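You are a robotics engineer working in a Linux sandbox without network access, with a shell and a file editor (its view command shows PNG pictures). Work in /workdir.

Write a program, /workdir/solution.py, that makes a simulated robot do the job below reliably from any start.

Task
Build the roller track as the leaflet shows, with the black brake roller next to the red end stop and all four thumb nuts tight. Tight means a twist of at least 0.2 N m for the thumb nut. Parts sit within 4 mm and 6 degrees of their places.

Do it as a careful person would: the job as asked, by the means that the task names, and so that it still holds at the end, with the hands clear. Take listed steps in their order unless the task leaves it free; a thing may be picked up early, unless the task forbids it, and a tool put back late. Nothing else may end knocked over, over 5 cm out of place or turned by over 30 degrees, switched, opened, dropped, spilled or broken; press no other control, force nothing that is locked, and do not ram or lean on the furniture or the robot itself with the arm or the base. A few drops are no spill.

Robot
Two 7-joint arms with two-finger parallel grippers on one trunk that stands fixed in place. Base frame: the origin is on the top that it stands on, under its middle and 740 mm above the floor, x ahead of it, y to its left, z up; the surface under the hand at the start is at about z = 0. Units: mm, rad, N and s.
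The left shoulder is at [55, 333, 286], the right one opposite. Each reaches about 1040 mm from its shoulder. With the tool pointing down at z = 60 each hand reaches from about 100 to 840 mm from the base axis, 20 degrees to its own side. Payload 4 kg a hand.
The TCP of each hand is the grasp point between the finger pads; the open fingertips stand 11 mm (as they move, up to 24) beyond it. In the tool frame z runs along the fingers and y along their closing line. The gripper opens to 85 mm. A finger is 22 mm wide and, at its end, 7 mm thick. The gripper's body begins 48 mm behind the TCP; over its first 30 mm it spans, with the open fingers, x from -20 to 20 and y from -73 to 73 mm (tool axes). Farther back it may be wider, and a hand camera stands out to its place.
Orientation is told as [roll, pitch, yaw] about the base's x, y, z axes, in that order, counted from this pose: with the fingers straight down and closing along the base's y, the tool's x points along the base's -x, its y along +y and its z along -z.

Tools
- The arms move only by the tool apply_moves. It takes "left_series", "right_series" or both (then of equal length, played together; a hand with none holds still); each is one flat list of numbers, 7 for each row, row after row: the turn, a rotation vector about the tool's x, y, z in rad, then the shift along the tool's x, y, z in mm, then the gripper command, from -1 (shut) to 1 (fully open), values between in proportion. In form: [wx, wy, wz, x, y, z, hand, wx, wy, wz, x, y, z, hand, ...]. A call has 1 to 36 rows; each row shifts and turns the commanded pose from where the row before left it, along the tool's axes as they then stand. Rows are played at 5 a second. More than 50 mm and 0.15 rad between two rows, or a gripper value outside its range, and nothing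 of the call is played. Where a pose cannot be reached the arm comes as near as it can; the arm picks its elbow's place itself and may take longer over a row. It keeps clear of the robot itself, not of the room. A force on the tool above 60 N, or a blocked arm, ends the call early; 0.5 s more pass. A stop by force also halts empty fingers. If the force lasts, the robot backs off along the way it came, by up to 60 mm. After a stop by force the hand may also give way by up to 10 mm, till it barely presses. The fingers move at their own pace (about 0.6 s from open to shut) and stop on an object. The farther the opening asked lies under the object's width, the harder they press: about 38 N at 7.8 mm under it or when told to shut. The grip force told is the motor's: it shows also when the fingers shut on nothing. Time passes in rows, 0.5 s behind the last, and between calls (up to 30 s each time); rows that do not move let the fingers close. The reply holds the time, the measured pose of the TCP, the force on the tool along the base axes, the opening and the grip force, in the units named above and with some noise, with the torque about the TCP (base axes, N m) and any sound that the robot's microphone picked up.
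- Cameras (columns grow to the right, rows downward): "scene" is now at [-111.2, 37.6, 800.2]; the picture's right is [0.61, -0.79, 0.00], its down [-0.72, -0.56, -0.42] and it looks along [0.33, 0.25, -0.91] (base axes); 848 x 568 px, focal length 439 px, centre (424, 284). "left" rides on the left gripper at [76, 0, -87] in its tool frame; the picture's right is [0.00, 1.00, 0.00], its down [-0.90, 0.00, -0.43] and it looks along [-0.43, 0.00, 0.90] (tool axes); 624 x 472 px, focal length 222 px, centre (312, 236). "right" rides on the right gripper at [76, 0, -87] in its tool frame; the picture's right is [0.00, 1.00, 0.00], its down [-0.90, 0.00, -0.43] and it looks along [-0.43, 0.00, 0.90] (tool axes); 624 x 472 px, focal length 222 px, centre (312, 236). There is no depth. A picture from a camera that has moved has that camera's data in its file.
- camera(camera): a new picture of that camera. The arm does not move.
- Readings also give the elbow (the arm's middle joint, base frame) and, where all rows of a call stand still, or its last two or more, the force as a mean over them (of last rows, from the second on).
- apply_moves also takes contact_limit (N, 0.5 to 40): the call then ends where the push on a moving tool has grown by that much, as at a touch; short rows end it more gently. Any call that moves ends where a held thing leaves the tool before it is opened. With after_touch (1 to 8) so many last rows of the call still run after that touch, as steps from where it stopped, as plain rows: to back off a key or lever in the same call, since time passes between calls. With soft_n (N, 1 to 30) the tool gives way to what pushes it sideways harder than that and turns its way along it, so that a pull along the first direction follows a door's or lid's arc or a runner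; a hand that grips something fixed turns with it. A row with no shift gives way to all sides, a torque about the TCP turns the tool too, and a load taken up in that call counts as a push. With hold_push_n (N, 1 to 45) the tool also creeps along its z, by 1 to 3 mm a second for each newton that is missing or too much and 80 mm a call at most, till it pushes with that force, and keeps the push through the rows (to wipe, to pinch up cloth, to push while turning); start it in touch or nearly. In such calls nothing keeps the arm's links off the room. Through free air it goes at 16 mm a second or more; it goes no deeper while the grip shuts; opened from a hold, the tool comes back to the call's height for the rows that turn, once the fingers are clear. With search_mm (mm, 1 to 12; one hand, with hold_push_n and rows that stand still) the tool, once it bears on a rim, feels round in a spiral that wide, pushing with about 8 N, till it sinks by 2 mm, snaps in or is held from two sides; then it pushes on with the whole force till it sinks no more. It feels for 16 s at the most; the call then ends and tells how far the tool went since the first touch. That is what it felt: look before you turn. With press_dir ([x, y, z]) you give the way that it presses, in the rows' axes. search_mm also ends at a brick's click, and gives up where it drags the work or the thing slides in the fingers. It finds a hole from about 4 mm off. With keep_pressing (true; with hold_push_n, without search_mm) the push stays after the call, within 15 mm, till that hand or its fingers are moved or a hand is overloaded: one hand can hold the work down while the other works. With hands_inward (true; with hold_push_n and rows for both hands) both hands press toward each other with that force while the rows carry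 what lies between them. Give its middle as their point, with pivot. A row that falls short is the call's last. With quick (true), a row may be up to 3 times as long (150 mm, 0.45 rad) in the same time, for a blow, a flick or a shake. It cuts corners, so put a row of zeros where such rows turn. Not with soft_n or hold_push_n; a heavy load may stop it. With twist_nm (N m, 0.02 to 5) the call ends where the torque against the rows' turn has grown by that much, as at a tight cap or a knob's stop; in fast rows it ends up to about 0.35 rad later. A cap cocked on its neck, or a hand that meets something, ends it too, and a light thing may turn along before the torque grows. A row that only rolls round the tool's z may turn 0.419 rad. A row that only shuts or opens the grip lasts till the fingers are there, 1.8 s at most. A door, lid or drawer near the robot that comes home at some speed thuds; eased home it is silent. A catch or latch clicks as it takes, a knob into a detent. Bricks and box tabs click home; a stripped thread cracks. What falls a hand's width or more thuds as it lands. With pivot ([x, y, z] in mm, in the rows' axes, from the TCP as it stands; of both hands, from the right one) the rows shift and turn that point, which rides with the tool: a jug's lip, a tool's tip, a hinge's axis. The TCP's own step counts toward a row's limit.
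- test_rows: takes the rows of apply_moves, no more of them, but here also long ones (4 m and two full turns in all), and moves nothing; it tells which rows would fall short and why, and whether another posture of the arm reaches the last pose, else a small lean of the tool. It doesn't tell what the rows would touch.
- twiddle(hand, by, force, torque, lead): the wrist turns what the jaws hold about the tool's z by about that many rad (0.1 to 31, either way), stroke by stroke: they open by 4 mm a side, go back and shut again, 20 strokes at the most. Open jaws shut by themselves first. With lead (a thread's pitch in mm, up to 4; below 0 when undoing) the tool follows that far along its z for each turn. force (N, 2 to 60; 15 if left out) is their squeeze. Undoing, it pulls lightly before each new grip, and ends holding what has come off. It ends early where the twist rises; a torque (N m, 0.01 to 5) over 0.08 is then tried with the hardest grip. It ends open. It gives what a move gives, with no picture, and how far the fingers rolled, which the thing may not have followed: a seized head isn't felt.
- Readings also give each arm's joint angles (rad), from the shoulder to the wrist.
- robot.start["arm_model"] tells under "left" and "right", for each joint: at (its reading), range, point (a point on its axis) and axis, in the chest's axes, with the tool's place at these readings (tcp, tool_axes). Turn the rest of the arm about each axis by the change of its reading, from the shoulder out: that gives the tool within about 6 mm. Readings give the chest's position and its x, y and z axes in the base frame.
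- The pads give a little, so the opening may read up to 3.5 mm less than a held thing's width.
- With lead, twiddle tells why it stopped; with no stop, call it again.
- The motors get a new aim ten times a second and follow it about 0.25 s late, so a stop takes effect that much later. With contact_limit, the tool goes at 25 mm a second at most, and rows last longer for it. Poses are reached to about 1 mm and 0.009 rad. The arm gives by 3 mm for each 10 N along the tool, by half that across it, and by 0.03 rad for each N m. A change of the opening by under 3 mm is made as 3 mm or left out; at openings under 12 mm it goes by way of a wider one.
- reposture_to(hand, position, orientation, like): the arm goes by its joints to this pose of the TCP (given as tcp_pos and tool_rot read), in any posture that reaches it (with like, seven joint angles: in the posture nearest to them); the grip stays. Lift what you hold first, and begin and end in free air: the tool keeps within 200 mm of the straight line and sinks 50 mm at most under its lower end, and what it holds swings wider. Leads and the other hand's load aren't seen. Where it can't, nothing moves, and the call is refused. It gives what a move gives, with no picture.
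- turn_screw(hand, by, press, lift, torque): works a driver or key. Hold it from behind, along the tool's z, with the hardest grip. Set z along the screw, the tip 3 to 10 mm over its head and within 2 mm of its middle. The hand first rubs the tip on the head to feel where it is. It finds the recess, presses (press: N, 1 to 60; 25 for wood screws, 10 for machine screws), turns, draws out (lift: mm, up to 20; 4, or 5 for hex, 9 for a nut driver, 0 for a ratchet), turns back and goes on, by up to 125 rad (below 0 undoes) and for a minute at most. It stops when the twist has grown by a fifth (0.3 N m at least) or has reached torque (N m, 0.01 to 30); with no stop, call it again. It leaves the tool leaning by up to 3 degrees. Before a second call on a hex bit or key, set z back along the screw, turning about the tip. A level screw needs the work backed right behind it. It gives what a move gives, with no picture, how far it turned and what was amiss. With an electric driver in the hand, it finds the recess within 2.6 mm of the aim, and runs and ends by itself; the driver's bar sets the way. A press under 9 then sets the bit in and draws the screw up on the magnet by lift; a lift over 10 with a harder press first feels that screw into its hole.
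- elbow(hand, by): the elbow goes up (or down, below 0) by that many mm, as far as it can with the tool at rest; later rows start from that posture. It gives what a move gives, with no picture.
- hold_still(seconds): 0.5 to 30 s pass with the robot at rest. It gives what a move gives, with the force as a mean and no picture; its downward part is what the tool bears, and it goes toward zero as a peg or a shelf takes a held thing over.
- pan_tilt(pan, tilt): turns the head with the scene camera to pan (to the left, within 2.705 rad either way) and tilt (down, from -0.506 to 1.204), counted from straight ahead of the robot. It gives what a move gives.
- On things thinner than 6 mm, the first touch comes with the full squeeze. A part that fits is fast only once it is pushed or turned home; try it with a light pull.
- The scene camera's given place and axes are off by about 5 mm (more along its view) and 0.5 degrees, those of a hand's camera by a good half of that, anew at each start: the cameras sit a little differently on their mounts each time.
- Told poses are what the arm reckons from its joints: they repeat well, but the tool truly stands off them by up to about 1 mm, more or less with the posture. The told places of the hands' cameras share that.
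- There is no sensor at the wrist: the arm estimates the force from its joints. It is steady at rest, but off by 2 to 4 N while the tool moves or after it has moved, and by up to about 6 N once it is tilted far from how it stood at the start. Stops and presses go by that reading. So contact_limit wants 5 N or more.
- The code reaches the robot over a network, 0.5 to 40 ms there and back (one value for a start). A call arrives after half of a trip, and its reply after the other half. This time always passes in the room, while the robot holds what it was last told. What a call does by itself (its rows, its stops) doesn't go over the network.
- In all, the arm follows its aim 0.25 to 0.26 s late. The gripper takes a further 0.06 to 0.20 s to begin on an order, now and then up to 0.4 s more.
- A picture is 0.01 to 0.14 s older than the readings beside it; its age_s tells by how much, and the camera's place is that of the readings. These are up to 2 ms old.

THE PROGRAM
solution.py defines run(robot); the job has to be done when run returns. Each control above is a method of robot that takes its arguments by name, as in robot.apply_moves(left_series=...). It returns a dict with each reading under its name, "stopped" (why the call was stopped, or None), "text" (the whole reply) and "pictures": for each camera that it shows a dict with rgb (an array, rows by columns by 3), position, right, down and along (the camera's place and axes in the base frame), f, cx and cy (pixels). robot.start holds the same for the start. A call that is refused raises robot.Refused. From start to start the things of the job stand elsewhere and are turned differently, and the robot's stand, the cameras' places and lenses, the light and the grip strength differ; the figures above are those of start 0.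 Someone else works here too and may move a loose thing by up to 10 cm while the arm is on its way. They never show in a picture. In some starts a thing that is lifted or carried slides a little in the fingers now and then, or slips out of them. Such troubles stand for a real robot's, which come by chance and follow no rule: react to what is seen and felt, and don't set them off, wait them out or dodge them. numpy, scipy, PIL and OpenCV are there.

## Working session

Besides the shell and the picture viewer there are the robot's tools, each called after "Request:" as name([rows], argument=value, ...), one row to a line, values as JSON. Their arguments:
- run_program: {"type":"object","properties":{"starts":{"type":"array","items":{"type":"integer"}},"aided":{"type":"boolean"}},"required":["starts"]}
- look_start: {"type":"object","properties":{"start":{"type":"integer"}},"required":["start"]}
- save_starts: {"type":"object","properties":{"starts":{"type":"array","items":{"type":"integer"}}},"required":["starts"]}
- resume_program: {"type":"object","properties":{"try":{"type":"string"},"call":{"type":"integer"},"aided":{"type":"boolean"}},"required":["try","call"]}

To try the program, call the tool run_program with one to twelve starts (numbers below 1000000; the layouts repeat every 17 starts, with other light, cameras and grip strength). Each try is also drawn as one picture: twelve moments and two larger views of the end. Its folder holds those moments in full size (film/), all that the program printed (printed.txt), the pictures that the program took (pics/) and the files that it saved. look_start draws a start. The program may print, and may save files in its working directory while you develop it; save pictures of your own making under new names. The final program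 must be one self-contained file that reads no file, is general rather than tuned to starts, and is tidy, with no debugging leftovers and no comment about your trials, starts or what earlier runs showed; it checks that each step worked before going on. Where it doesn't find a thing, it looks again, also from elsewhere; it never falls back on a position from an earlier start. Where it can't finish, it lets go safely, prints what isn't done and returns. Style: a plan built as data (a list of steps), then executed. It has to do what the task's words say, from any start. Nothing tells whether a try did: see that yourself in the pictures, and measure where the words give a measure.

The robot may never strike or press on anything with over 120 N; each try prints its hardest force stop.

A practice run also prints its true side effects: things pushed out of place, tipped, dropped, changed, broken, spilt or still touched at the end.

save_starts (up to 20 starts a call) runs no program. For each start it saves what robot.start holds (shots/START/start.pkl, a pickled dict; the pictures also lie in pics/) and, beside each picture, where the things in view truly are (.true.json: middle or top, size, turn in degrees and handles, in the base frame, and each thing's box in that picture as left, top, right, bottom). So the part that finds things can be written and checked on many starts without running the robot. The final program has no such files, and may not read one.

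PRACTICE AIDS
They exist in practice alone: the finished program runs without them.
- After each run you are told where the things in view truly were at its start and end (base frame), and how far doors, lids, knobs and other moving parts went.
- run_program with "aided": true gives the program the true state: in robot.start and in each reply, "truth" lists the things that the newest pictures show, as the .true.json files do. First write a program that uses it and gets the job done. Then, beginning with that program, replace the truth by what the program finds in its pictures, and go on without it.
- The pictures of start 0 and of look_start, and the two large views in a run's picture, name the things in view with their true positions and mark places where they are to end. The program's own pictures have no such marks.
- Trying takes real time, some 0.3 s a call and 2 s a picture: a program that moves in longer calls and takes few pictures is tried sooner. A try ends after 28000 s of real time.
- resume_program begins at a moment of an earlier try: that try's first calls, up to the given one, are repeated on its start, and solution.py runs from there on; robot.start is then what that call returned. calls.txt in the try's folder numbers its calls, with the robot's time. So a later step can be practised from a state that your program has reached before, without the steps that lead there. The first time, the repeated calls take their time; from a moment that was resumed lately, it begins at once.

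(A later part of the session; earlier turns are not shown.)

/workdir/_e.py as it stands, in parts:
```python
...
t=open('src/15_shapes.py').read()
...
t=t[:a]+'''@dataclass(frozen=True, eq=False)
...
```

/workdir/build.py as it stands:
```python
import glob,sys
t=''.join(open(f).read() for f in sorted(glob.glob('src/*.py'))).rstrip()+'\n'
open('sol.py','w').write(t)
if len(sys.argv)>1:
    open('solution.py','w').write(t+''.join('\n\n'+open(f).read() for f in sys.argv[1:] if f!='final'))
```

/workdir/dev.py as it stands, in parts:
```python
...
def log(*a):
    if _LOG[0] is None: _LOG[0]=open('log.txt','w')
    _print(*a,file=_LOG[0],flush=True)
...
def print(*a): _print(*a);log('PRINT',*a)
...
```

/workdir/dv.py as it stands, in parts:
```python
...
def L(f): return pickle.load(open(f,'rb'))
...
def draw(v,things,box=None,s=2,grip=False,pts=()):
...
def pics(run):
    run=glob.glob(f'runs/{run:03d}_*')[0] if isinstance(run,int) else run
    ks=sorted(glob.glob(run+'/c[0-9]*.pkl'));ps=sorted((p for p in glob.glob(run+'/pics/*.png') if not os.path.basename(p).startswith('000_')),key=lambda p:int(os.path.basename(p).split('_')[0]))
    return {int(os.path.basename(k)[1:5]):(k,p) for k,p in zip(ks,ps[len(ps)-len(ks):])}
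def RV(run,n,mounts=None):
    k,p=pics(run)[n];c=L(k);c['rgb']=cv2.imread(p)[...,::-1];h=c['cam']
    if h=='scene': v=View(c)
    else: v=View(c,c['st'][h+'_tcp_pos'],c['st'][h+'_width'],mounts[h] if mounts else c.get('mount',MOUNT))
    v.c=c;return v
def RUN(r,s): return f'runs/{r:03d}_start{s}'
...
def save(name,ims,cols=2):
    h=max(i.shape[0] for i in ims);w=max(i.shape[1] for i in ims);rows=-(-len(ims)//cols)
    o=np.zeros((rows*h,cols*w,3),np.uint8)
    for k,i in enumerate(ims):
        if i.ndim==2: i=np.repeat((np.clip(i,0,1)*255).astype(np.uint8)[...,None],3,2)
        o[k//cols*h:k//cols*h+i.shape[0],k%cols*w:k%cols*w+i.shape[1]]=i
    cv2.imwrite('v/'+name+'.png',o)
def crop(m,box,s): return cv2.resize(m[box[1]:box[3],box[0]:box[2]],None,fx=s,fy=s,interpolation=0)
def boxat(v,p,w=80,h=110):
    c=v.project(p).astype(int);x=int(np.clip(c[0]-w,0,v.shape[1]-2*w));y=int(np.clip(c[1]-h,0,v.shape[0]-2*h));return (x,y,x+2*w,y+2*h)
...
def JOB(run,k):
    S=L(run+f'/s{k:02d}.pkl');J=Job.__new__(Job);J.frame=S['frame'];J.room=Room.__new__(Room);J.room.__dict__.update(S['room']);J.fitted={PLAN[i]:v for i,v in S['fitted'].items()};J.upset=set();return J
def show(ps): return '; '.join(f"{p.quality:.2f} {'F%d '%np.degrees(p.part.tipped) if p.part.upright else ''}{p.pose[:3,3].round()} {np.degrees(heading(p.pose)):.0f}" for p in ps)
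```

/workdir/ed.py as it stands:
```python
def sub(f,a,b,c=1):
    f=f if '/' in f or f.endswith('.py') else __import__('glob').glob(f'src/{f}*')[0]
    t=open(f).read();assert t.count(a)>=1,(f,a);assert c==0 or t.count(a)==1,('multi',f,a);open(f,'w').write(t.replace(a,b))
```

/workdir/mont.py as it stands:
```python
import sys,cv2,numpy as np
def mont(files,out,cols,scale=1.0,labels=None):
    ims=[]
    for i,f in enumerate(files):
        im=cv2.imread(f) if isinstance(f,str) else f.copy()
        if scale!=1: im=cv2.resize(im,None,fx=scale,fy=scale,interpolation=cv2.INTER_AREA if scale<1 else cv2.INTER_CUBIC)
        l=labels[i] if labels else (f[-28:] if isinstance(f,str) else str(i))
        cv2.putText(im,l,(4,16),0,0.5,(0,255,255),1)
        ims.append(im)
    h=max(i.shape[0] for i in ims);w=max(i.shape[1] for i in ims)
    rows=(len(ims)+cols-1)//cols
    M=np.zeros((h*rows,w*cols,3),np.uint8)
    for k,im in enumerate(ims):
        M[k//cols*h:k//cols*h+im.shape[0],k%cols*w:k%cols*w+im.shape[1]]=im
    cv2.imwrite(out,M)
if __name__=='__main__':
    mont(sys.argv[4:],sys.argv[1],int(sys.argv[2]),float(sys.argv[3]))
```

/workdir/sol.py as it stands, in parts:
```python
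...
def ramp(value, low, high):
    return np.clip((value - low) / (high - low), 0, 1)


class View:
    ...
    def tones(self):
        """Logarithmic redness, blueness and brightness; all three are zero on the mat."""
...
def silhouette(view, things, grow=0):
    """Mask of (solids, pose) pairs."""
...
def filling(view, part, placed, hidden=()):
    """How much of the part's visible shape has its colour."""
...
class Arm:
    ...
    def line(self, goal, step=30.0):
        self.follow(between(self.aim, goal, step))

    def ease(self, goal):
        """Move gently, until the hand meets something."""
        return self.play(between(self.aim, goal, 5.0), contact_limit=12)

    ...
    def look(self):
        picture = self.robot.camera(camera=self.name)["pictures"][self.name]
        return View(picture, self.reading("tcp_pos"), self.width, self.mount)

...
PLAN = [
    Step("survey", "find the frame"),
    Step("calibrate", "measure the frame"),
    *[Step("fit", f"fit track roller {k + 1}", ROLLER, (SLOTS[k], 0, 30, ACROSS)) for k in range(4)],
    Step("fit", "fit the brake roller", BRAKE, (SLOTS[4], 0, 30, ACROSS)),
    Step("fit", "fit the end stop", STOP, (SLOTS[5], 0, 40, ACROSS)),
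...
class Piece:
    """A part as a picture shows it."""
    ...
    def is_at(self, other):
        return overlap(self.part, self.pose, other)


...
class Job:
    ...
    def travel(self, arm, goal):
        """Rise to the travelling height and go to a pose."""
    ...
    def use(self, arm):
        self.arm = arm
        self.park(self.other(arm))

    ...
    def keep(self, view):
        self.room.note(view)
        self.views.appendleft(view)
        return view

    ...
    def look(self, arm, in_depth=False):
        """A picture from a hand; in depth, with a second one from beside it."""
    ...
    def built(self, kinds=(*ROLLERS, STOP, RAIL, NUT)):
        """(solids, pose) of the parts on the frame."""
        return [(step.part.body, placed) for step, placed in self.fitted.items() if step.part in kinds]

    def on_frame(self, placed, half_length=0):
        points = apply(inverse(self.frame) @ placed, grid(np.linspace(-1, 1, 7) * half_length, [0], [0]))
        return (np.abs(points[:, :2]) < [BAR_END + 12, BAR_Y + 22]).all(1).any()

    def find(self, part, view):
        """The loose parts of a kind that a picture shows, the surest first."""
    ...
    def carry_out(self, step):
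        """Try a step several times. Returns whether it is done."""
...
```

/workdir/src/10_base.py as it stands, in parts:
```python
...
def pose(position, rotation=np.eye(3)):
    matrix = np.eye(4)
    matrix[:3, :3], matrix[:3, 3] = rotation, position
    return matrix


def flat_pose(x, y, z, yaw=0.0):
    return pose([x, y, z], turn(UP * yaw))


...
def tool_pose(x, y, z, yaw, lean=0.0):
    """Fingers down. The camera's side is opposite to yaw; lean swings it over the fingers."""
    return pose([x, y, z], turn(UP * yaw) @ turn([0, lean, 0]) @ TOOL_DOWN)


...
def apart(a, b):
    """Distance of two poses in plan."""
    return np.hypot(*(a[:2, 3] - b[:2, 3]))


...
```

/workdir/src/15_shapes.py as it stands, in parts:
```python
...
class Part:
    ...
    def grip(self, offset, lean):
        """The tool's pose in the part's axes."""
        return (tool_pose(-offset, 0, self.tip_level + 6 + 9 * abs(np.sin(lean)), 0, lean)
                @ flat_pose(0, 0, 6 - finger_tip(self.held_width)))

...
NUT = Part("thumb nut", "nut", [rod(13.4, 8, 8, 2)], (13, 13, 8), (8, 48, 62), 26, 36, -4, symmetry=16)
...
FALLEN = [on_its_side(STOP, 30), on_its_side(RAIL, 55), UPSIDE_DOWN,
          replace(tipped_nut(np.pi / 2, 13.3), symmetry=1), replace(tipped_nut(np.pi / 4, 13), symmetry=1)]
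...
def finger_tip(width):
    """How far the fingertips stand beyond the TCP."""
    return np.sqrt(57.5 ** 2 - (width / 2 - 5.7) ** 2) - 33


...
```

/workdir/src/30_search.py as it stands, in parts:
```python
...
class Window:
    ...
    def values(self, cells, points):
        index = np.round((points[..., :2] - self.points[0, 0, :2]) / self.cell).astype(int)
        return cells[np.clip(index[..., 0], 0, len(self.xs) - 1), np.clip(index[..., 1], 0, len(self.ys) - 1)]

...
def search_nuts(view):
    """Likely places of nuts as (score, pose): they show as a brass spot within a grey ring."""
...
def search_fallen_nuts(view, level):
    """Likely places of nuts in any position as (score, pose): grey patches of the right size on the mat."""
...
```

```bash
cd /workdir && cat > _t.py <<'E'
from dv import *
run=RUN(18,16);J=JOB(RUN(15,16),10);J.upset={NUT}
ims=[]
for n in (15,17,19,21,24,36,38,42):
    v=RV(run,n);t=min([t for t in v.c['truth'] if t['name']=='thumb nut'],key=lambda t:np.hypot(t['centre'][0]-383,t['centre'][1]+414))
    print(n,t)
    b=boxat(v,np.array(t['centre']),24,24)
    ims+=[draw(v,[],b,8),crop(v.nut,b,8),crop(v.brass,b,8)]
save('a',ims,6)
E
python3 _t.py
```

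```text
15 {'name': 'thumb nut', 'centre': [383.0, -415.0, 13.0], 'size': [27.0, 27.0, 16.0], 'yaw': -18.0, 'tilt': 90, 'foot_top_z': [-5.0, 30.0]}
17 {'name': 'thumb nut', 'centre': [383.0, -415.0, 13.0], 'size': [27.0, 27.0, 16.0], 'yaw': -18.0, 'tilt': 90, 'foot_top_z': [-5.0, 30.0]}
19 {'name': 'thumb nut', 'centre': [383.0, -415.0, 13.0], 'size': [27.0, 27.0, 16.0], 'yaw': -18.0, 'tilt': 90, 'foot_top_z': [-5.0, 30.0]}
21 {'name': 'thumb nut', 'centre': [383.0, -415.0, 13.0], 'size': [27.0, 27.0, 16.0], 'yaw': -18.0, 'tilt': 90, 'foot_top_z': [-5.0, 30.0]}
24 {'name': 'thumb nut', 'centre': [383.0, -415.0, 13.0], 'size': [27.0, 27.0, 16.0], 'yaw': -18.0, 'tilt': 90, 'foot_top_z': [-5.0, 30.0]}
36 {'name': 'thumb nut', 'centre': [383.0, -413.0, 8.0], 'size': [27.0, 27.0, 16.0], 'yaw': -80.0, 'tilt': 180, 'foot_top_z': [0.0, 16.0]}
38 {'name': 'thumb nut', 'centre': [383.0, -413.0, 8.0], 'size': [27.0, 27.0, 16.0], 'yaw': -80.0, 'tilt': 180, 'foot_top_z': [0.0, 16.0]}
42 {'name': 'thumb nut', 'centre': [383.0, -413.0, 8.0], 'size': [27.0, 27.0, 16.0], 'yaw': -80.0, 'tilt': 180, 'foot_top_z': [0.0, 16.0]}
```

View /workdir/v/a.png

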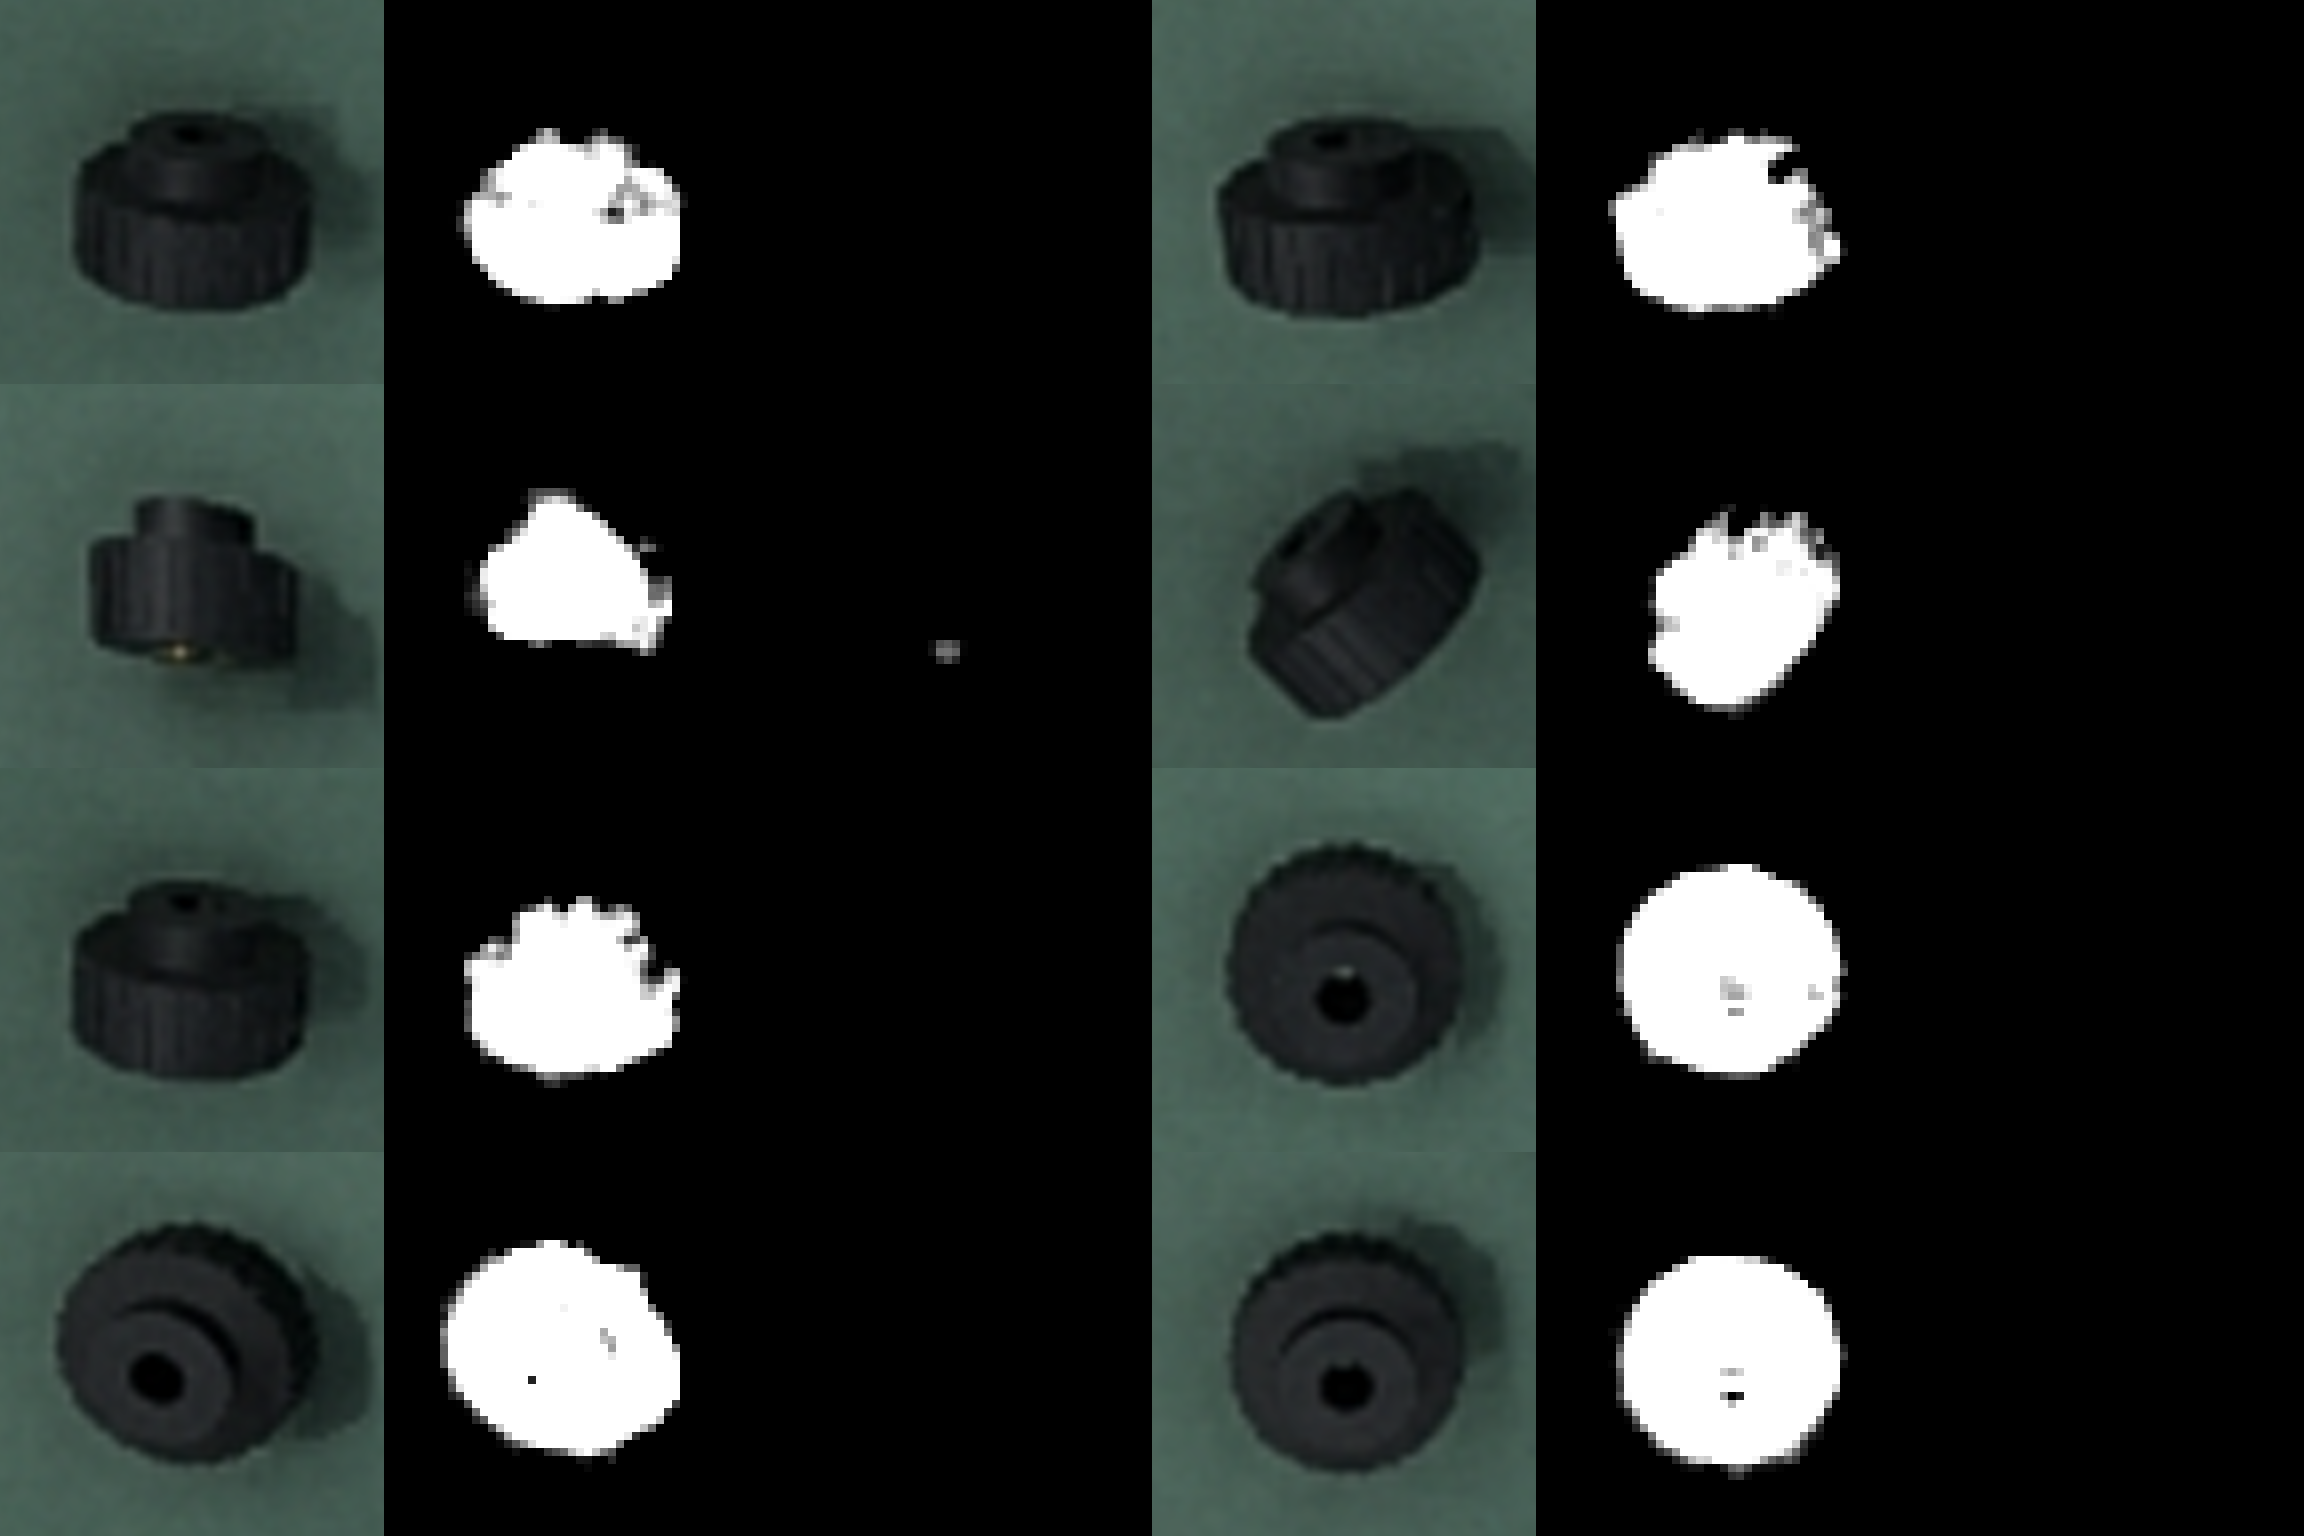

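```bash
cd /workdir && cat > _t.py <<'E'
from dv import *
run=RUN(18,16)
np.set_printoptions(precision=1,linewidth=250)
v=RV(run,21);b=boxat(v,np.array([383,-415,13]),18,18)
print((v.tones[2][b[1]:b[3]:2,b[0]:b[2]:2]*10).round().astype(int))
E
python3 _t.py
cat > _e.py <<'E'
from ed import sub
sub('20','''        return self.neutral * ramp(self.tones[2], 0.5, 0.1)''','''        return np.maximum(self.neutral * ramp(self.tones[2], 0.5, 0.1), ramp(self.tones[2], -0.85, -1.15))''')
E
python3 _e.py; python3 build.py
cat > t11.py <<'E'
from dv import *
run=RUN(18,16);J=JOB(RUN(15,16),10);J.upset={NUT}
ims=[]
for n in (15,17,19,21,22,24,36,38,40,42,43,45):
    v=RV(run,n);ps=J.find(NUT,v)
    print(n,show(ps),'||',' | '.join(show([p for p in v.found[k] if apart(p.pose,flat_pose(383,-415,0))<20]) for k in FALLEN[2:]))
    b=boxat(v,np.array([383,-415,13]),24,24)
    ims+=[draw(v,[(p.part.solids,p.pose) for p in ps],b,6)]
save('a',ims,6)
E
python3 t11.py
```

```text
[[  0   0   0   0  -1  -1  -1  -1  -1  -1  -2  -2  -2  -2  -2  -2  -2  -2]
 [  0   0  -1  -1  -1  -1  -1  -2  -2  -2  -3  -3  -4  -5  -5  -5  -5  -5]
 [  0  -1  -1  -1  -1  -2  -2  -2  -2  -3  -5  -6  -6  -7  -7  -7  -6  -6]
 [  0  -1  -1  -1  -1  -2  -2  -3  -3  -4  -6  -7  -8  -9  -8  -8  -8  -7]
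 [ -1  -1  -1  -1  -2  -2  -2  -4  -8 -11 -11 -12 -14 -15 -13  -9  -9  -8]
 [ -1  -1  -1  -2  -2  -3  -5 -10 -10 -14 -20 -15 -14 -15 -16 -12  -9  -7]
 [ -1  -1  -2  -2  -2  -5 -13 -13 -12 -19 -22 -18 -14 -17 -17 -17 -12  -8]
 [ -1  -1  -2  -2  -4 -13 -15 -11 -16 -18 -19 -16 -15 -16 -17 -17 -17  -9]
 [ -1  -1  -2  -3  -9 -11 -10 -11 -14 -16 -16 -14 -13 -15 -15 -16 -17 -12]
 [ -1  -1  -2  -5 -10 -10  -8  -9 -12 -15 -15 -13 -13 -14 -14 -14 -17 -10]
 [ -1  -2  -2  -3 -11 -12  -9  -8 -12 -14 -12 -12 -13 -13 -14 -14 -14  -5]
 [ -1  -2  -1  -3 -11 -13 -12 -12 -11 -10 -11 -12 -12 -13 -13 -15 -10  -2]
 [ -1  -1  -1  -6 -12 -12 -12 -10  -8  -8  -9 -11 -11 -12 -13 -11  -4  -2]
 [ -1  -1  -1  -7 -12 -12 -10  -8  -7  -8  -8  -9 -10 -11 -11  -4  -2  -2]
 [ -1  -1  -1  -4 -12 -11  -9 -10  -8  -7  -8  -8 -10 -10  -4  -2  -2  -2]
 [ -1  -1  -1  -1  -5 -11 -10  -9 -10  -8  -8  -9  -7  -4  -1  -2  -2  -2]
 [  0  -1  -1  -1  -1  -5 -11 -10 -10  -9  -8  -6  -2  -2  -1  -1  -1  -1]
 [  0   0  -1  -1  -1  -1  -5 -10 -10  -7  -3  -1  -1  -1  -1  -1  -1  -1]]
15 0.78 [ 211. -396.    8.] 0; 0.78 [ 155. -363.    8.] -0; 0.74 F90 [ 382. -418.   13.] -107; 0.69 [ 204. -460.    8.] 0 || 0.34 F180 [ 380. -421.    5.] 11 | 0.74 F90 [ 382. -418.   13.] -107 | 0.61 F45 [ 381. -418.   13.] -102
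17 0.78 F90 [ 382. -418.   13.] -109; 0.76 [ 211. -396.    8.] 0; 0.65 [ 205. -460.    8.] -0 || 0.47 F180 [ 377. -420.    5.] 16 | 0.78 F90 [ 382. -418.   13.] -109 | 0.61 F45 [ 382. -418.   13.] -70
19 0.78 [ 155. -362.    8.] -0; 0.76 [ 211. -395.    8.] -0; 0.71 [ 205. -459.    8.] 0; 0.70 F90 [ 381. -418.   13.] -110 || 0.05 F180 [ 381. -417.    5.] 7 | 0.70 F90 [ 381. -418.   13.] -110 | 0.08 F45 [ 381. -417.   13.] 68
21 0.76 F90 [ 381. -418.   13.] -107; 0.50 F90 [ 208. -459.   13.] 76 || 0.32 F180 [ 378. -420.    5.] 1 | 0.76 F90 [ 381. -418.   13.] -107 | 0.55 F45 [ 381. -418.   13.] -102
22 0.67 F45 [ 199. -393.   13.] 49; 0.57 F45 [ 144. -361.   13.] 47 || 0.00 F180 [ 373. -421.    5.] -2 | 0.18 F90 [ 368. -416.   13.] -132 | 0.04 F45 [ 368. -417.   13.] -97
24 0.77 [ 211. -396.    8.] 0; 0.75 [ 156. -363.    8.] 0; 0.75 F90 [ 382. -417.   13.] -107; 0.72 [ 205. -460.    8.] 0 || 0.39 F180 [ 381. -422.    5.] 2 | 0.75 F90 [ 382. -417.   13.] -107 | 0.67 F45 [ 381. -418.   13.] -104
36 0.78 [ 211. -396.    8.] 0; 0.75 [ 155. -363.    8.] 0; 0.67 F180 [ 382. -414.    5.] 5; 0.66 [ 205. -461.    8.] 0 || 0.67 F180 [ 382. -414.    5.] 5 | 0.51 F90 [ 382. -411.   13.] 82 | 0.63 F45 [ 383. -411.   13.] 7
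38 0.78 F180 [ 381. -413.    5.] -2; 0.76 [ 210. -396.    8.] 0; 0.67 [ 204. -460.    8.] -0 || 0.78 F180 [ 381. -413.    5.] -2 | 0.55 F90 [ 385. -411.   13.] -105 | 0.62 F45 [ 385. -411.   13.] 88
40 0.78 [ 156. -362.    8.] -0; 0.76 [ 211. -395.    8.] 0; 0.76 F180 [ 382. -412.    5.] 2; 0.72 [ 205. -459.    8.] 0 || 0.76 F180 [ 382. -412.    5.] 2 | 0.46 F90 [ 381. -414.   13.] 10 | 0.62 F45 [ 383. -414.   13.] -134
42 0.74 F180 [ 381. -413.    5.] -3; 0.53 F90 [ 208. -458.   13.] -171 || 0.74 F180 [ 381. -413.    5.] -3 | 0.56 F90 [ 384. -411.   13.] -142 | 0.63 F45 [ 384. -411.   13.] 91
43 0.68 F45 [ 199. -393.   13.] -173; 0.57 F45 [ 144. -361.   13.] 54 || 0.31 F180 [ 369. -413.    5.] 0 |  | 
45 0.79 F180 [ 381. -413.    5.] 4; 0.78 [ 211. -396.    8.] 0; 0.78 [ 155. -363.    8.] -0; 0.69 [ 205. -460.    8.] 0 || 0.79 F180 [ 381. -413.    5.] 4 | 0.53 F90 [ 383. -410.   13.] -124 | 0.62 F45 [ 382. -410.   13.] 90
```

View /workdir/v/a.png

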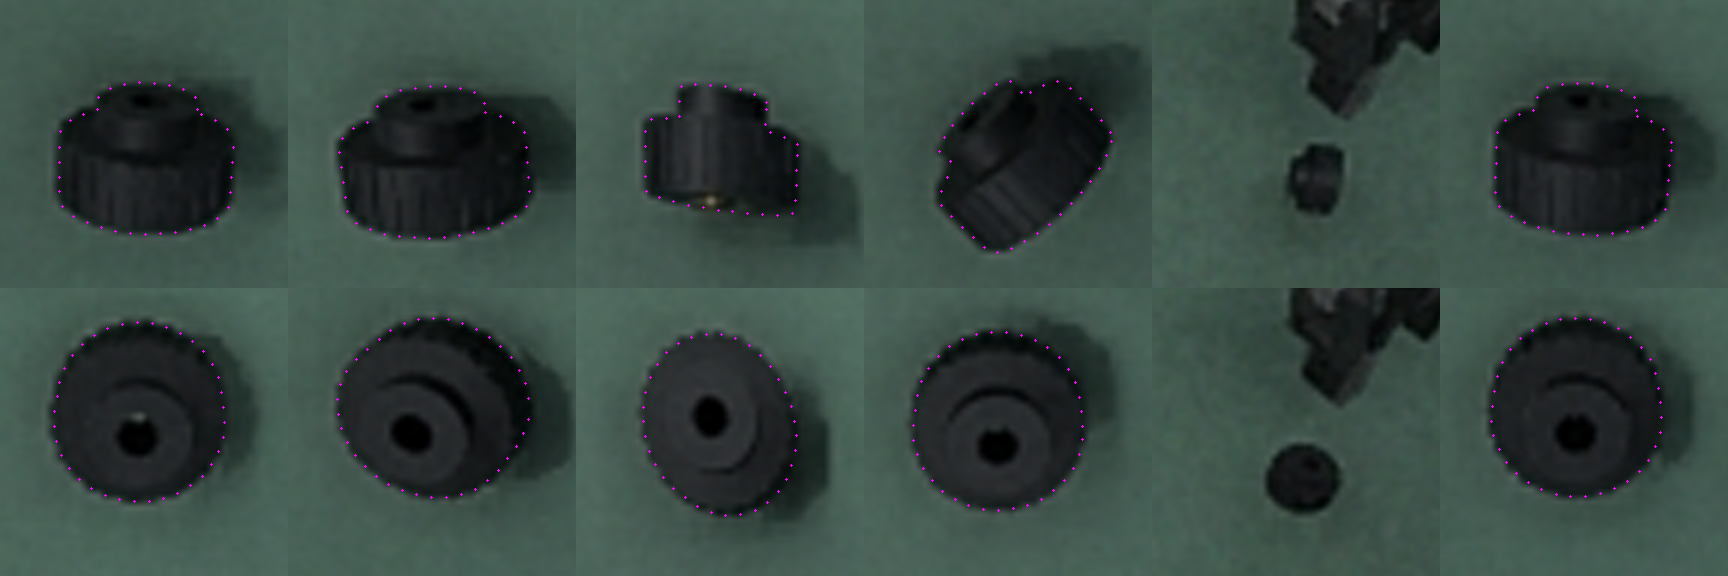

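```bash
cd /workdir && cat > _e.py <<'E'
from ed import sub
sub('20','''        return np.maximum(self.neutral * ramp(self.tones[2], 0.5, 0.1), ramp(self.tones[2], -0.85, -1.15))''','''        return self.neutral * ramp(self.tones[2], 0.5, 0.1)

    @cached_property
    def dark(self):
        """All of a nut: its shaded faces take on the mat's hue."""
        return np.maximum(self.nut, ramp(self.tones[2], -0.85, -1.15))''')
sub('15','''    return replace(NUT, solids=solids, half=(13, 13, level), levels=(level, 40 + level), opening=40,
                   tip_level''','''    return replace(NUT, colour="dark", solids=solids, half=(13, 13, level), levels=(level, 40 + level), opening=40,
                   tip_level''')
E
python3 _e.py; python3 build.py
cat > t12.py <<'E'
from dv import *
import sys
from multiprocessing import Pool
def one(a):
    r,s=a;run=RUN(r,s);o=[];n_ok=0;marg=[]
    if not os.path.exists(run+'/s10.pkl'): return ''
    J=JOB(run,10);J.upset={NUT};c0=L(run+'/s10.pkl')['call']
    for n in [k for k in pics(run) if k>c0-3]:
        v=RV(run,n)
        if v.c.get('load') or v.c['truth'] is None: continue
        T=[t for t in v.c['truth'] if t['name']=='thumb nut']
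        for p in J.find(NUT,v):
            d=[np.hypot(*(p.pose[:2,3]-t['centre'][:2])) for t in T] or [99]
            far=np.linalg.norm(p.pose[:3,3]-v.camera[:3,3])
            if min(d)>15: o.append(f'{n} FALSE {show([p])} far {far:.0f}')
            elif p.part.upright and not T[np.argmin(d)].get('tilt'): o.append(f'{n} misclass {show([p])} far {far:.0f}')
            elif p.part.upright: o.append(f'{n} fallen {show([p])} {T[np.argmin(d)]}')
            else:
                n_ok+=1
                if far<230: marg.append(p.quality-max([q.quality for k in FALLEN[2:] for q in v.found[k] if q.is_at(p.pose)]+[0]))
    return f'{run} ok {n_ok} margin {np.sort(marg)[:3]}\n   '+'\n   '.join(o)
with Pool(6) as P:
    for t in P.map(one,[(15,s) for s in (6,10,11,16,14,15,19,25,29,20)]+[(13,s) for s in (1,2,3,4,5,7,8,9,12)]): print(t)
E
nproc; time python3 t12.py
```

```text
2
runs/015_start6 ok 29 margin [0.04 0.09 0.09]
   200 misclass 0.72 F90 [133. 235.  13.] 170 far 388
   200 misclass 0.60 F45 [341. 200.  13.] 7 far 301
   215 FALSE 0.33 [221. 656.   8.] -0 far 230
   266 FALSE 0.46 F45 [343. 313.  13.] 89 far 266
   282 FALSE 0.36 [183. 651.   8.] -0 far 295
   282 FALSE 0.35 [370. 659.   8.] 0 far 229
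   302 FALSE 0.38 [194. 589.   8.] -0 far 281
   351 FALSE 0.32 [197. 592.   8.] -0 far 270
   374 misclass 0.60 F45 [ 75. 158.  13.] -124 far 327
   378 misclass 0.61 F90 [ 77. 157.  13.] 139 far 292
   426 misclass 0.62 F45 [ 75. 159.  13.] -46 far 203
   439 FALSE 0.34 [184. 301.   8.] 0 far 303
   504 FALSE 0.42 [180. 345.   8.] 0 far 300
   507 FALSE 0.37 [192. 340.   8.] -0 far 314
   529 FALSE 0.41 [209. 675.   8.] 0 far 416
   531 FALSE 0.43 [206. 272.   8.] -0 far 401
runs/015_start10 ok 35 margin [0.09 0.1  0.1 ]
   217 misclass 0.73 F90 [ 257. -264.   13.] 168 far 347
   217 misclass 0.51 F90 [ 165. -332.   13.] 148 far 402
   234 FALSE 0.37 [165. 260.   8.] -0 far 330
   234 FALSE 0.32 [356. 270.   8.] 0 far 233
   236 FALSE 0.35 [172. 250.   8.] -0 far 315
   281 FALSE 0.38 [158. 220.   8.] -0 far 335
   307 FALSE 0.49 [157. 228.   8.] -0 far 349
   321 misclass 0.59 F45 [ 169. -331.   13.] 54 far 900
   328 FALSE 0.47 [232. 269.   8.] -0 far 399
   330 misclass 0.66 F45 [ 160. -329.   13.] 82 far 356
   349 misclass 0.63 F90 [ 164. -326.   13.] -140 far 456
   349 misclass 0.62 F90 [ 125. -135.   13.] -133 far 346
   349 FALSE 0.41 [223. 270.   8.] 0 far 364
   528 FALSE 0.47 [231. 274.   8.] 0 far 384
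runs/015_start11 ok 32 margin [0.05 0.09 0.11]
   238 FALSE 0.33 [186. 194.   8.] -0 far 288
   267 FALSE 0.32 [173. 243.   8.] -0 far 313
   334 FALSE 0.44 [175. -56.   8.] 0 far 312
   374 FALSE 0.50 [ 203. -114.    8.] 0 far 355
   374 FALSE 0.48 [374. 264.   8.] 0 far 345
   374 FALSE 0.41 [ 373. -116.    8.] -0 far 312
   378 FALSE 0.42 [233. 290.   8.] 0 far 451
   381 FALSE 0.40 [235. 281.   8.] 0 far 465
runs/015_start16 ok 28 margin [0.05 0.2  0.23]
   242 FALSE 0.46 [150. 173.   8.] -0 far 350
   244 FALSE 0.35 [175. 148.   8.] 0 far 313
   280 FALSE 0.32 [175.  94.   8.] -0 far 314
   355 FALSE 0.40 [ 159. -182.    8.] -0 far 350
   400 FALSE 0.47 [ 239. -221.    8.] 0 far 340
   400 FALSE 0.46 [408. 156.   8.] 0 far 370
   400 FALSE 0.39 [239. 157.   8.] -0 far 323
   400 FALSE 0.32 [ 406. -221.    8.] -0 far 384
   402 FALSE 0.34 [ 400. -224.    8.] 0 far 380
   404 FALSE 0.42 [375. 189.   8.] -0 far 445

runs/015_start15 ok 28 margin [0.09 0.16 0.19]
   177 misclass 0.47 F180 [ 649. -361.    5.] 16 far 205
   287 misclass 0.60 F45 [ 649. -365.   13.] -139 far 290
   287 misclass 0.56 F90 [ 524. -598.   13.] -99 far 376
   287 misclass 0.55 F90 [ 350. -501.   13.] -131 far 400
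   304 FALSE 0.32 [ 136. -155.    8.] 0 far 283
   485 FALSE 0.43 [104. -68.   8.] -0 far 402
   488 FALSE 0.45 [ 413. -377.    8.] -0 far 487

runs/015_start25 ok 29 margin [0.08 0.12 0.13]
   167 misclass 0.66 F45 [291. -52.  13.] -132 far 201
   167 misclass 0.61 F45 [ 283. -145.   13.] 53 far 226
   260 FALSE 0.34 [209. 458.   8.] -0 far 240
   294 misclass 0.55 F45 [ 282. -147.   13.] 51 far 298
   297 misclass 0.80 F90 [ 280. -146.   13.] -16 far 251
   311 FALSE 0.31 [195. 450.   8.] 0 far 264
   334 FALSE 0.34 [178. 387.   8.] -0 far 312
   365 FALSE 0.49 [161. 403.   8.] -0 far 340
   369 FALSE 0.44 [175. 408.   8.] -0 far 350
   392 FALSE 0.31 [174. 387.   8.] -0 far 329
   407 misclass 0.46 F45 [ 282. -146.   13.] 46 far 300
   410 misclass 0.59 F90 [ 279. -146.   13.] -30 far 310
   511 FALSE 0.42 [173. 423.   8.] -0 far 370
   513 FALSE 0.55 [380.  84.   8.] -0 far 319
   513 FALSE 0.36 [209.  85.   8.] 0 far 345
runs/015_start29 ok 16 margin [0.14 0.17 0.19]
   165 misclass 0.66 F90 [204. 195.  13.] -135 far 226
   165 misclass 0.50 F45 [195. 102.  13.] -113 far 285
   229 FALSE 0.30 [165. 728.   8.] -0 far 305
   254 FALSE 0.31 [192. 638.   8.] 0 far 268
   282 FALSE 0.32 [155. 682.   8.] 0 far 343
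   381 FALSE 0.32 [168. 423.   8.] -0 far 308
   413 FALSE 0.34 [152. 358.   8.] -0 far 347
   415 FALSE 0.37 [376. 729.   8.] -0 far 385
   417 FALSE 0.32 [203. 317.   8.] 0 far 400
   419 FALSE 0.48 [375. 335.   8.] -0 far 313
   419 FALSE 0.46 [204. 333.   8.] 0 far 353

runs/013_start1 ok 29 margin [0.04 0.05 0.1 ]
   323 FALSE 0.35 [180.  50.   8.] -0 far 296
   374 FALSE 0.33 [252.  20.   8.] -0 far 868
   380 FALSE 0.50 [ 238. -321.    8.] 0 far 364
   383 misclass 0.71 F90 [  74. -461.   13.] 144 far 336
   400 FALSE 0.31 [ 167. -226.    8.] -0 far 309
   457 FALSE 0.50 [375.  71.   8.] 0 far 367
   457 FALSE 0.32 [207.  70.   8.] 0 far 398
runs/013_start2 ok 27 margin [0.02 0.04 0.08]
   161 misclass 0.65 F45 [305. -68.  13.] 141 far 205
   292 FALSE 0.33 [180. 448.   8.] 0 far 302
   352 FALSE 0.32 [193.  90.   8.] -0 far 262
   387 FALSE 0.35 [396.  76.   8.] 0 far 386
   389 FALSE 0.45 [382.  73.   8.] -0 far 379
   389 FALSE 0.41 [213.  73.   8.] 0 far 399
runs/013_start3 ok 26 margin [0.03 0.06 0.09]
   321 FALSE 0.38 [171. 254.   8.] 0 far 317
   323 FALSE 0.36 [172. 248.   8.] 0 far 310
   348 FALSE 0.45 [156. 219.   8.] -0 far 345
   445 FALSE 0.47 [231. 271.   8.] 0 far 377
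   450 FALSE 0.47 [239. 276.   8.] 0 far 394
   450 FALSE 0.45 [406. 275.   8.] -0 far 430
   453 FALSE 0.50 [238. 267.   8.] 0 far 413
   453 FALSE 0.48 [400. 267.   8.] -0 far 445
runs/013_start4 ok 26 margin [0.09 0.09 0.11]
   170 misclass 0.47 F45 [144. 129.  13.] 104 far 427
   185 FALSE 0.34 [224. 608.   8.] 0 far 228
   227 FALSE 0.33 [185. 603.   8.] 0 far 289
   276 FALSE 0.36 [160. 583.   8.] -0 far 347
   280 misclass 0.70 F45 [ 89. 140.  13.] -120 far 219
   368 FALSE 0.43 [378. 607.   8.] -0 far 319
   368 FALSE 0.42 [208. 605.   8.] 0 far 351
   370 FALSE 0.38 [173. 263.   8.] -0 far 379
runs/013_start5 ok 35 margin [0.08 0.09 0.11]
   176 misclass 0.77 F90 [172.  85.  13.] 151 far 267
   235 FALSE 0.33 [135. 604.   8.] 0 far 291
   264 FALSE 0.38 [132. 601.   8.] -0 far 293
   383 FALSE 0.42 [327. 612.   8.] -0 far 365
   383 FALSE 0.42 [164. 612.   8.] -0 far 385
   385 FALSE 0.47 [146. 253.   8.] -0 far 372
   385 FALSE 0.42 [148. 622.   8.] -0 far 462
   385 FALSE 0.38 [313. 623.   8.] -0 far 411
   387 FALSE 0.43 [165. 631.   8.] -0 far 459
   390 FALSE 0.43 [166. 623.   8.] -0 far 476
runs/013_start7 ok 18 margin [0.2  0.22 0.3 ]
   187 FALSE 0.47 F90 [246. 326.  13.] 179 far 244
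runs/013_start8 ok 26 margin [-0.01  0.09  0.1 ]
   231 misclass 0.64 F45 [291. -52.  13.] 137 far 208
   334 FALSE 0.35 [195. 448.   8.] 0 far 266
   362 misclass 0.56 F90 [ 279. -147.   13.] 45 far 306
   378 misclass 0.63 F90 [ 280. -142.   13.] -26 far 354
   381 misclass 0.54 F90 [ 281. -142.   13.] -102 far 343
   451 FALSE 0.45 [346.  66.   8.] -0 far 356
   451 FALSE 0.42 [345. 457.   8.] 0 far 309
   451 FALSE 0.34 [172. 456.   8.] 0 far 409
   453 FALSE 0.45 [174.  59.   8.] 0 far 464
runs/013_start9 ok 29 margin [0.12 0.12 0.14]
   210 misclass 0.52 F180 [ 282. -254.    5.] -14 far 183
   222 FALSE 0.30 [374. 236.   8.] 0 far 189
   333 FALSE 0.40 [179. 195.   8.] -0 far 308
   402 FALSE 0.37 [220. 270.   8.] 0 far 419
   404 misclass 0.64 F90 [ 498. -303.   13.] -75 far 473
   408 FALSE 0.43 [415. 238.   8.] -0 far 393
   410 misclass 0.62 F45 [ 499. -307.   13.] 146 far 301
   425 FALSE 0.30 [186. -55.   8.] 0 far 287
   458 FALSE 0.37 [161. -71.   8.] -0 far 347
   460 FALSE 0.40 [216. 275.   8.] 0 far 403
   462 FALSE 0.37 [216. 254.   8.] -0 far 337
runs/013_start12 ok 19 margin [0.01 0.17 0.17]
   229 FALSE 0.36 [171. 725.   8.] 0 far 307
   231 FALSE 0.32 [375. 709.   8.] -0 far 223
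   231 FALSE 0.30 [185. 699.   8.] 0 far 287
   315 FALSE 0.30 [219. 318.   8.] 0 far 236
   345 FALSE 0.33 [213. 322.   8.] 0 far 234
real	1m29.824s
user	2m54.283s
sys	0m1.364s
```

```bash
cd /workdir && cat > _e.py <<'E'
from ed import sub
sub('60','''            places = search_nuts(view) if part is NUT else search_fallen_nuts(view, part.levels[0])
''','''            places = search_nuts(view) if part is NUT else search_fallen_nuts(view, part.levels[0])
            on_studs = silhouette(view, self.built([NUT]))
            places = [(score, place) for score, place in places if not view.values(on_studs, place[None, :3, 3])[0]]
''')
sub('60','''self.look(arm, kind.tipped or self.on_frame(move.lying, kind.half[0]))''','''self.look(arm, part in self.upset or self.on_frame(move.lying, kind.half[0]))''')
sub('60','''            pieces.append(Piece(part, placed, share * ramp(filling(view, part, placed), 0.55, 0.8) * (0.6 + 0.4 * score)))
''','''            share *= ramp(filling(view, part, placed), 0.55, 0.8) * (0.6 + 0.4 * score)
            pieces.append(Piece(part, placed, share * (0.92 if part.upright else 1)))
''')
E
python3 _e.py; cat > x5.py <<'E'
def experiment(job):
    step=PLAN[10];goal=job.frame@flat_pose(*step.seat)
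    arm=job.arms[1];job.use(arm)
    def tip(x,y,yaw,moves):
        job.use(arm);job.travel(arm,tool_pose(x,y,110,yaw))
        def tp(z,lean,d=0): return tool_pose(x,y,z,yaw,lean)@flat_pose(0,0,d-finger_tip(26))
        for z0,z1,l0,l1 in moves:
            arm.opening=40
            arm.line(tp(60,l0,5));arm.line(tp(25,l0,5));arm.ease(tp(z0+1,l0,5));arm.grip(0)
            arm.line(tp(60,l0,5));arm.line(tp(60,l1,5));arm.line(tp(30,l1,5));arm.ease(tp(z1,l1,5));arm.grip(40)
            arm.line(tp(80,l1));arm.line(tp(86,0))
            job.views.clear();v=job.keep(arm.look())
            t=min([t for t in job.robot.truth if t['name']=='thumb nut'],key=lambda t:np.hypot(t['centre'][0]-x,t['centre'][1]-y));log('TRUTH',t)
            x,y=t['centre'][:2]
    flat=(9,15,-.55,.75)
    tip(211,-396,-.24-np.pi/2,[flat])
    tip(388,-413,-.24-np.pi/2,[flat,(13,12,-.55,.75)])
    tip(155,-363,-.24-np.pi/2,[(9,13,-.2,.6)])
    tip(205,-460,-.24-np.pi/2,[(9,13,-.2,.6)])
    for step in PLAN[10:17:2]: job.carry_out(step)
E
python3 res.py 15 16 10 x5.py
```

```text
Traceback (most recent call last):
  File "/workdir/res.py", line 33, in <module>
    job.keep(job.arm.look());job.upset={PLAN[_S['k']].part}
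                                        ^^^^
NameError: name 'PLAN' is not defined
```

Request:
resume_program(try="015_start16", call=163, aided=true)

```text
start 16: the program ran to its end; ended at 214 s after 0 calls; force stops 0; side effects: none; picture: runs/019_start16/film.png
truly, at the start (base frame, mm): track roller middle [440.0, 378.0, 22.0], turned 70.0 degrees; track roller middle [425.0, 338.0, 22.0], turned 70.0 degrees; track roller middle [396.0, 257.0, 22.0], turned 70.0 degrees; track roller middle [381.0, 217.0, 22.0], turned 70.0 degrees; brake roller middle [412.0, 303.0, 22.0], turned 70.0 degrees; end stop middle [542.0, -380.0, 26.0], turned -85.0 degrees; guide rail middle [302.0, -225.0, 16.0], turned -174.0 degrees; guide rail middle [387.0, -293.0, 16.0], turned -1.0 degrees; thumb nut middle [158.0, -363.0, 8.0], turned -101.0 degrees; thumb nut middle [207.0, -460.0, 8.0], turned 120.0 degrees; thumb nut middle [213.0, -396.0, 8.0], turned 89.0 degrees; thumb nut middle [388.0, -413.0, 8.0], turned 38.0 degrees; leaflet middle [611.0, -45.0, 133.0], turned -89.0 degrees; roller rest middle [411.0, 300.0, 6.0], turned -110.0 degrees
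truly, at the end (base frame, mm): track roller middle [305.0, -4.0, 30.0], turned 90.0 degrees; track roller middle [305.0, -54.0, 30.0], turned 90.0 degrees; track roller middle [306.0, 45.0, 30.0], turned 90.0 degrees; track roller middle [305.0, 95.0, 30.0], turned 90.0 degrees; brake roller middle [306.0, -104.0, 30.0], turned 90.0 degrees; end stop middle [305.0, -144.0, 40.0], turned -90.0 degrees; guide rail middle [238.0, -31.0, 56.0], turned 90.0 degrees; guide rail middle [374.0, -30.0, 60.0], turned -90.0 degrees; thumb nut middle [158.0, -363.0, 8.0], turned -101.0 degrees; thumb nut middle [207.0, -460.0, 8.0], turned 120.0 degrees; thumb nut middle [213.0, -396.0, 8.0], turned 89.0 degrees; thumb nut middle [388.0, -413.0, 8.0], turned 38.0 degrees; narrow label roll middle [405.0, -705.0, 37.0], turned 0.0 degrees; print head middle [305.0, -705.0, 19.0], turned -90.0 degrees; platen roller middle [229.0, -702.0, 17.0], turned 0.0 degrees; parts board middle [330.0, -705.0, 6.0], turned -90.0 degrees
Traceback (most recent call last):
  File "solution.py", line 1742, in run
    try: _run(r)
         ~~~~^^^
  File "solution.py", line 1655, in run
    job = Job(robot)
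  File "solution.py", line 1026, in __init__
    self.arms = [Arm(robot, name, readings) for name in HANDS]
                 ~~~^^^^^^^^^^^^^^^^^^^^^^^
  File "solution.py", line 737, in __init__
    self.first_view = View(robot.start["pictures"][name], self.reading("tcp_pos"), self.width)
                           ~~~~~~~~~~~~~~~~~~~~~~~^^^^^^
KeyError: 'right'
```

```bash
cd /workdir && sed -i "s/job.upset={PLAN\[_S\['k'\]\].part}/job.upset={{PLAN[_S['k']].part}}/" res.py && python3 res.py 15 16 10 x5.py
```

```text
resume at call 163
```

Request:
resume_program(try="015_start16", call=163, aided=true)

```text
start 16: the program ran to its end; ended at 229 s after 3 calls; force stops 0; side effects: none; picture: runs/020_start16/film.png
truly, at the start (base frame, mm): track roller middle [440.0, 378.0, 22.0], turned 70.0 degrees; track roller middle [425.0, 338.0, 22.0], turned 70.0 degrees; track roller middle [396.0, 257.0, 22.0], turned 70.0 degrees; track roller middle [381.0, 217.0, 22.0], turned 70.0 degrees; brake roller middle [412.0, 303.0, 22.0], turned 70.0 degrees; end stop middle [542.0, -380.0, 26.0], turned -85.0 degrees; guide rail middle [302.0, -225.0, 16.0], turned -174.0 degrees; guide rail middle [387.0, -293.0, 16.0], turned -1.0 degrees; thumb nut middle [158.0, -363.0, 8.0], turned -101.0 degrees; thumb nut middle [207.0, -460.0, 8.0], turned 120.0 degrees; thumb nut middle [213.0, -396.0, 8.0], turned 89.0 degrees; thumb nut middle [388.0, -413.0, 8.0], turned 38.0 degrees; leaflet middle [611.0, -45.0, 133.0], turned -89.0 degrees; roller rest middle [411.0, 300.0, 6.0], turned -110.0 degrees
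truly, at the end (base frame, mm): track roller middle [305.0, -4.0, 30.0], turned 90.0 degrees; track roller middle [305.0, -54.0, 30.0], turned 90.0 degrees; track roller middle [306.0, 45.0, 30.0], turned 90.0 degrees; track roller middle [305.0, 95.0, 30.0], turned 90.0 degrees; brake roller middle [306.0, -104.0, 30.0], turned 90.0 degrees; end stop middle [305.0, -144.0, 40.0], turned -90.0 degrees; guide rail middle [238.0, -31.0, 56.0], turned 90.0 degrees; guide rail middle [374.0, -30.0, 60.0], turned -90.0 degrees; thumb nut middle [158.0, -363.0, 8.0], turned -101.0 degrees; thumb nut middle [207.0, -460.0, 8.0], turned 120.0 degrees; thumb nut middle [213.0, -396.0, 8.0], turned 89.0 degrees; thumb nut middle [388.0, -413.0, 8.0], turned 38.0 degrees; roll guide middle [285.0, -525.0, 27.0], turned -90.0 degrees; peel bar middle [205.0, -545.0, 14.0], turned -90.0 degrees; roll guide middle [285.0, -575.0, 27.0], turned -90.0 degrees; network card middle [380.0, -550.0, 26.0], turned -90.0 degrees
^^^
  File "solution.py", line 1793, in experiment
    tip(211,-396,-.24-np.pi/2,[flat])
    ~~~^^^^^^^^^^^^^^^^^^^^^^^^^^^^^^
  File "solution.py", line 1782, in tip
    job.use(arm);job.travel(arm,tool_pose(x,y,110,yaw))
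                 ~~~~~~~~~~^^^^^^^^^^^^^^^^^^^^^^^^^^^^
  File "solution.py", line 1053, in travel
    arm.follow(poses + route(arm, self.room, start, arm.polar(goal[None])[0]) + [goal])
    ~~~~~~~~~~^^^^^^^^^^^^^^^^^^^^^^^^^^^^^^^^^^^^^^^^^^^^^^^^^^^^^^^^^^^^^^^^^^^^^^^^^
  File "solution.py", line 795, in follow
    raise Trouble(stopped)
<run_path>.Trouble: out of reach
```

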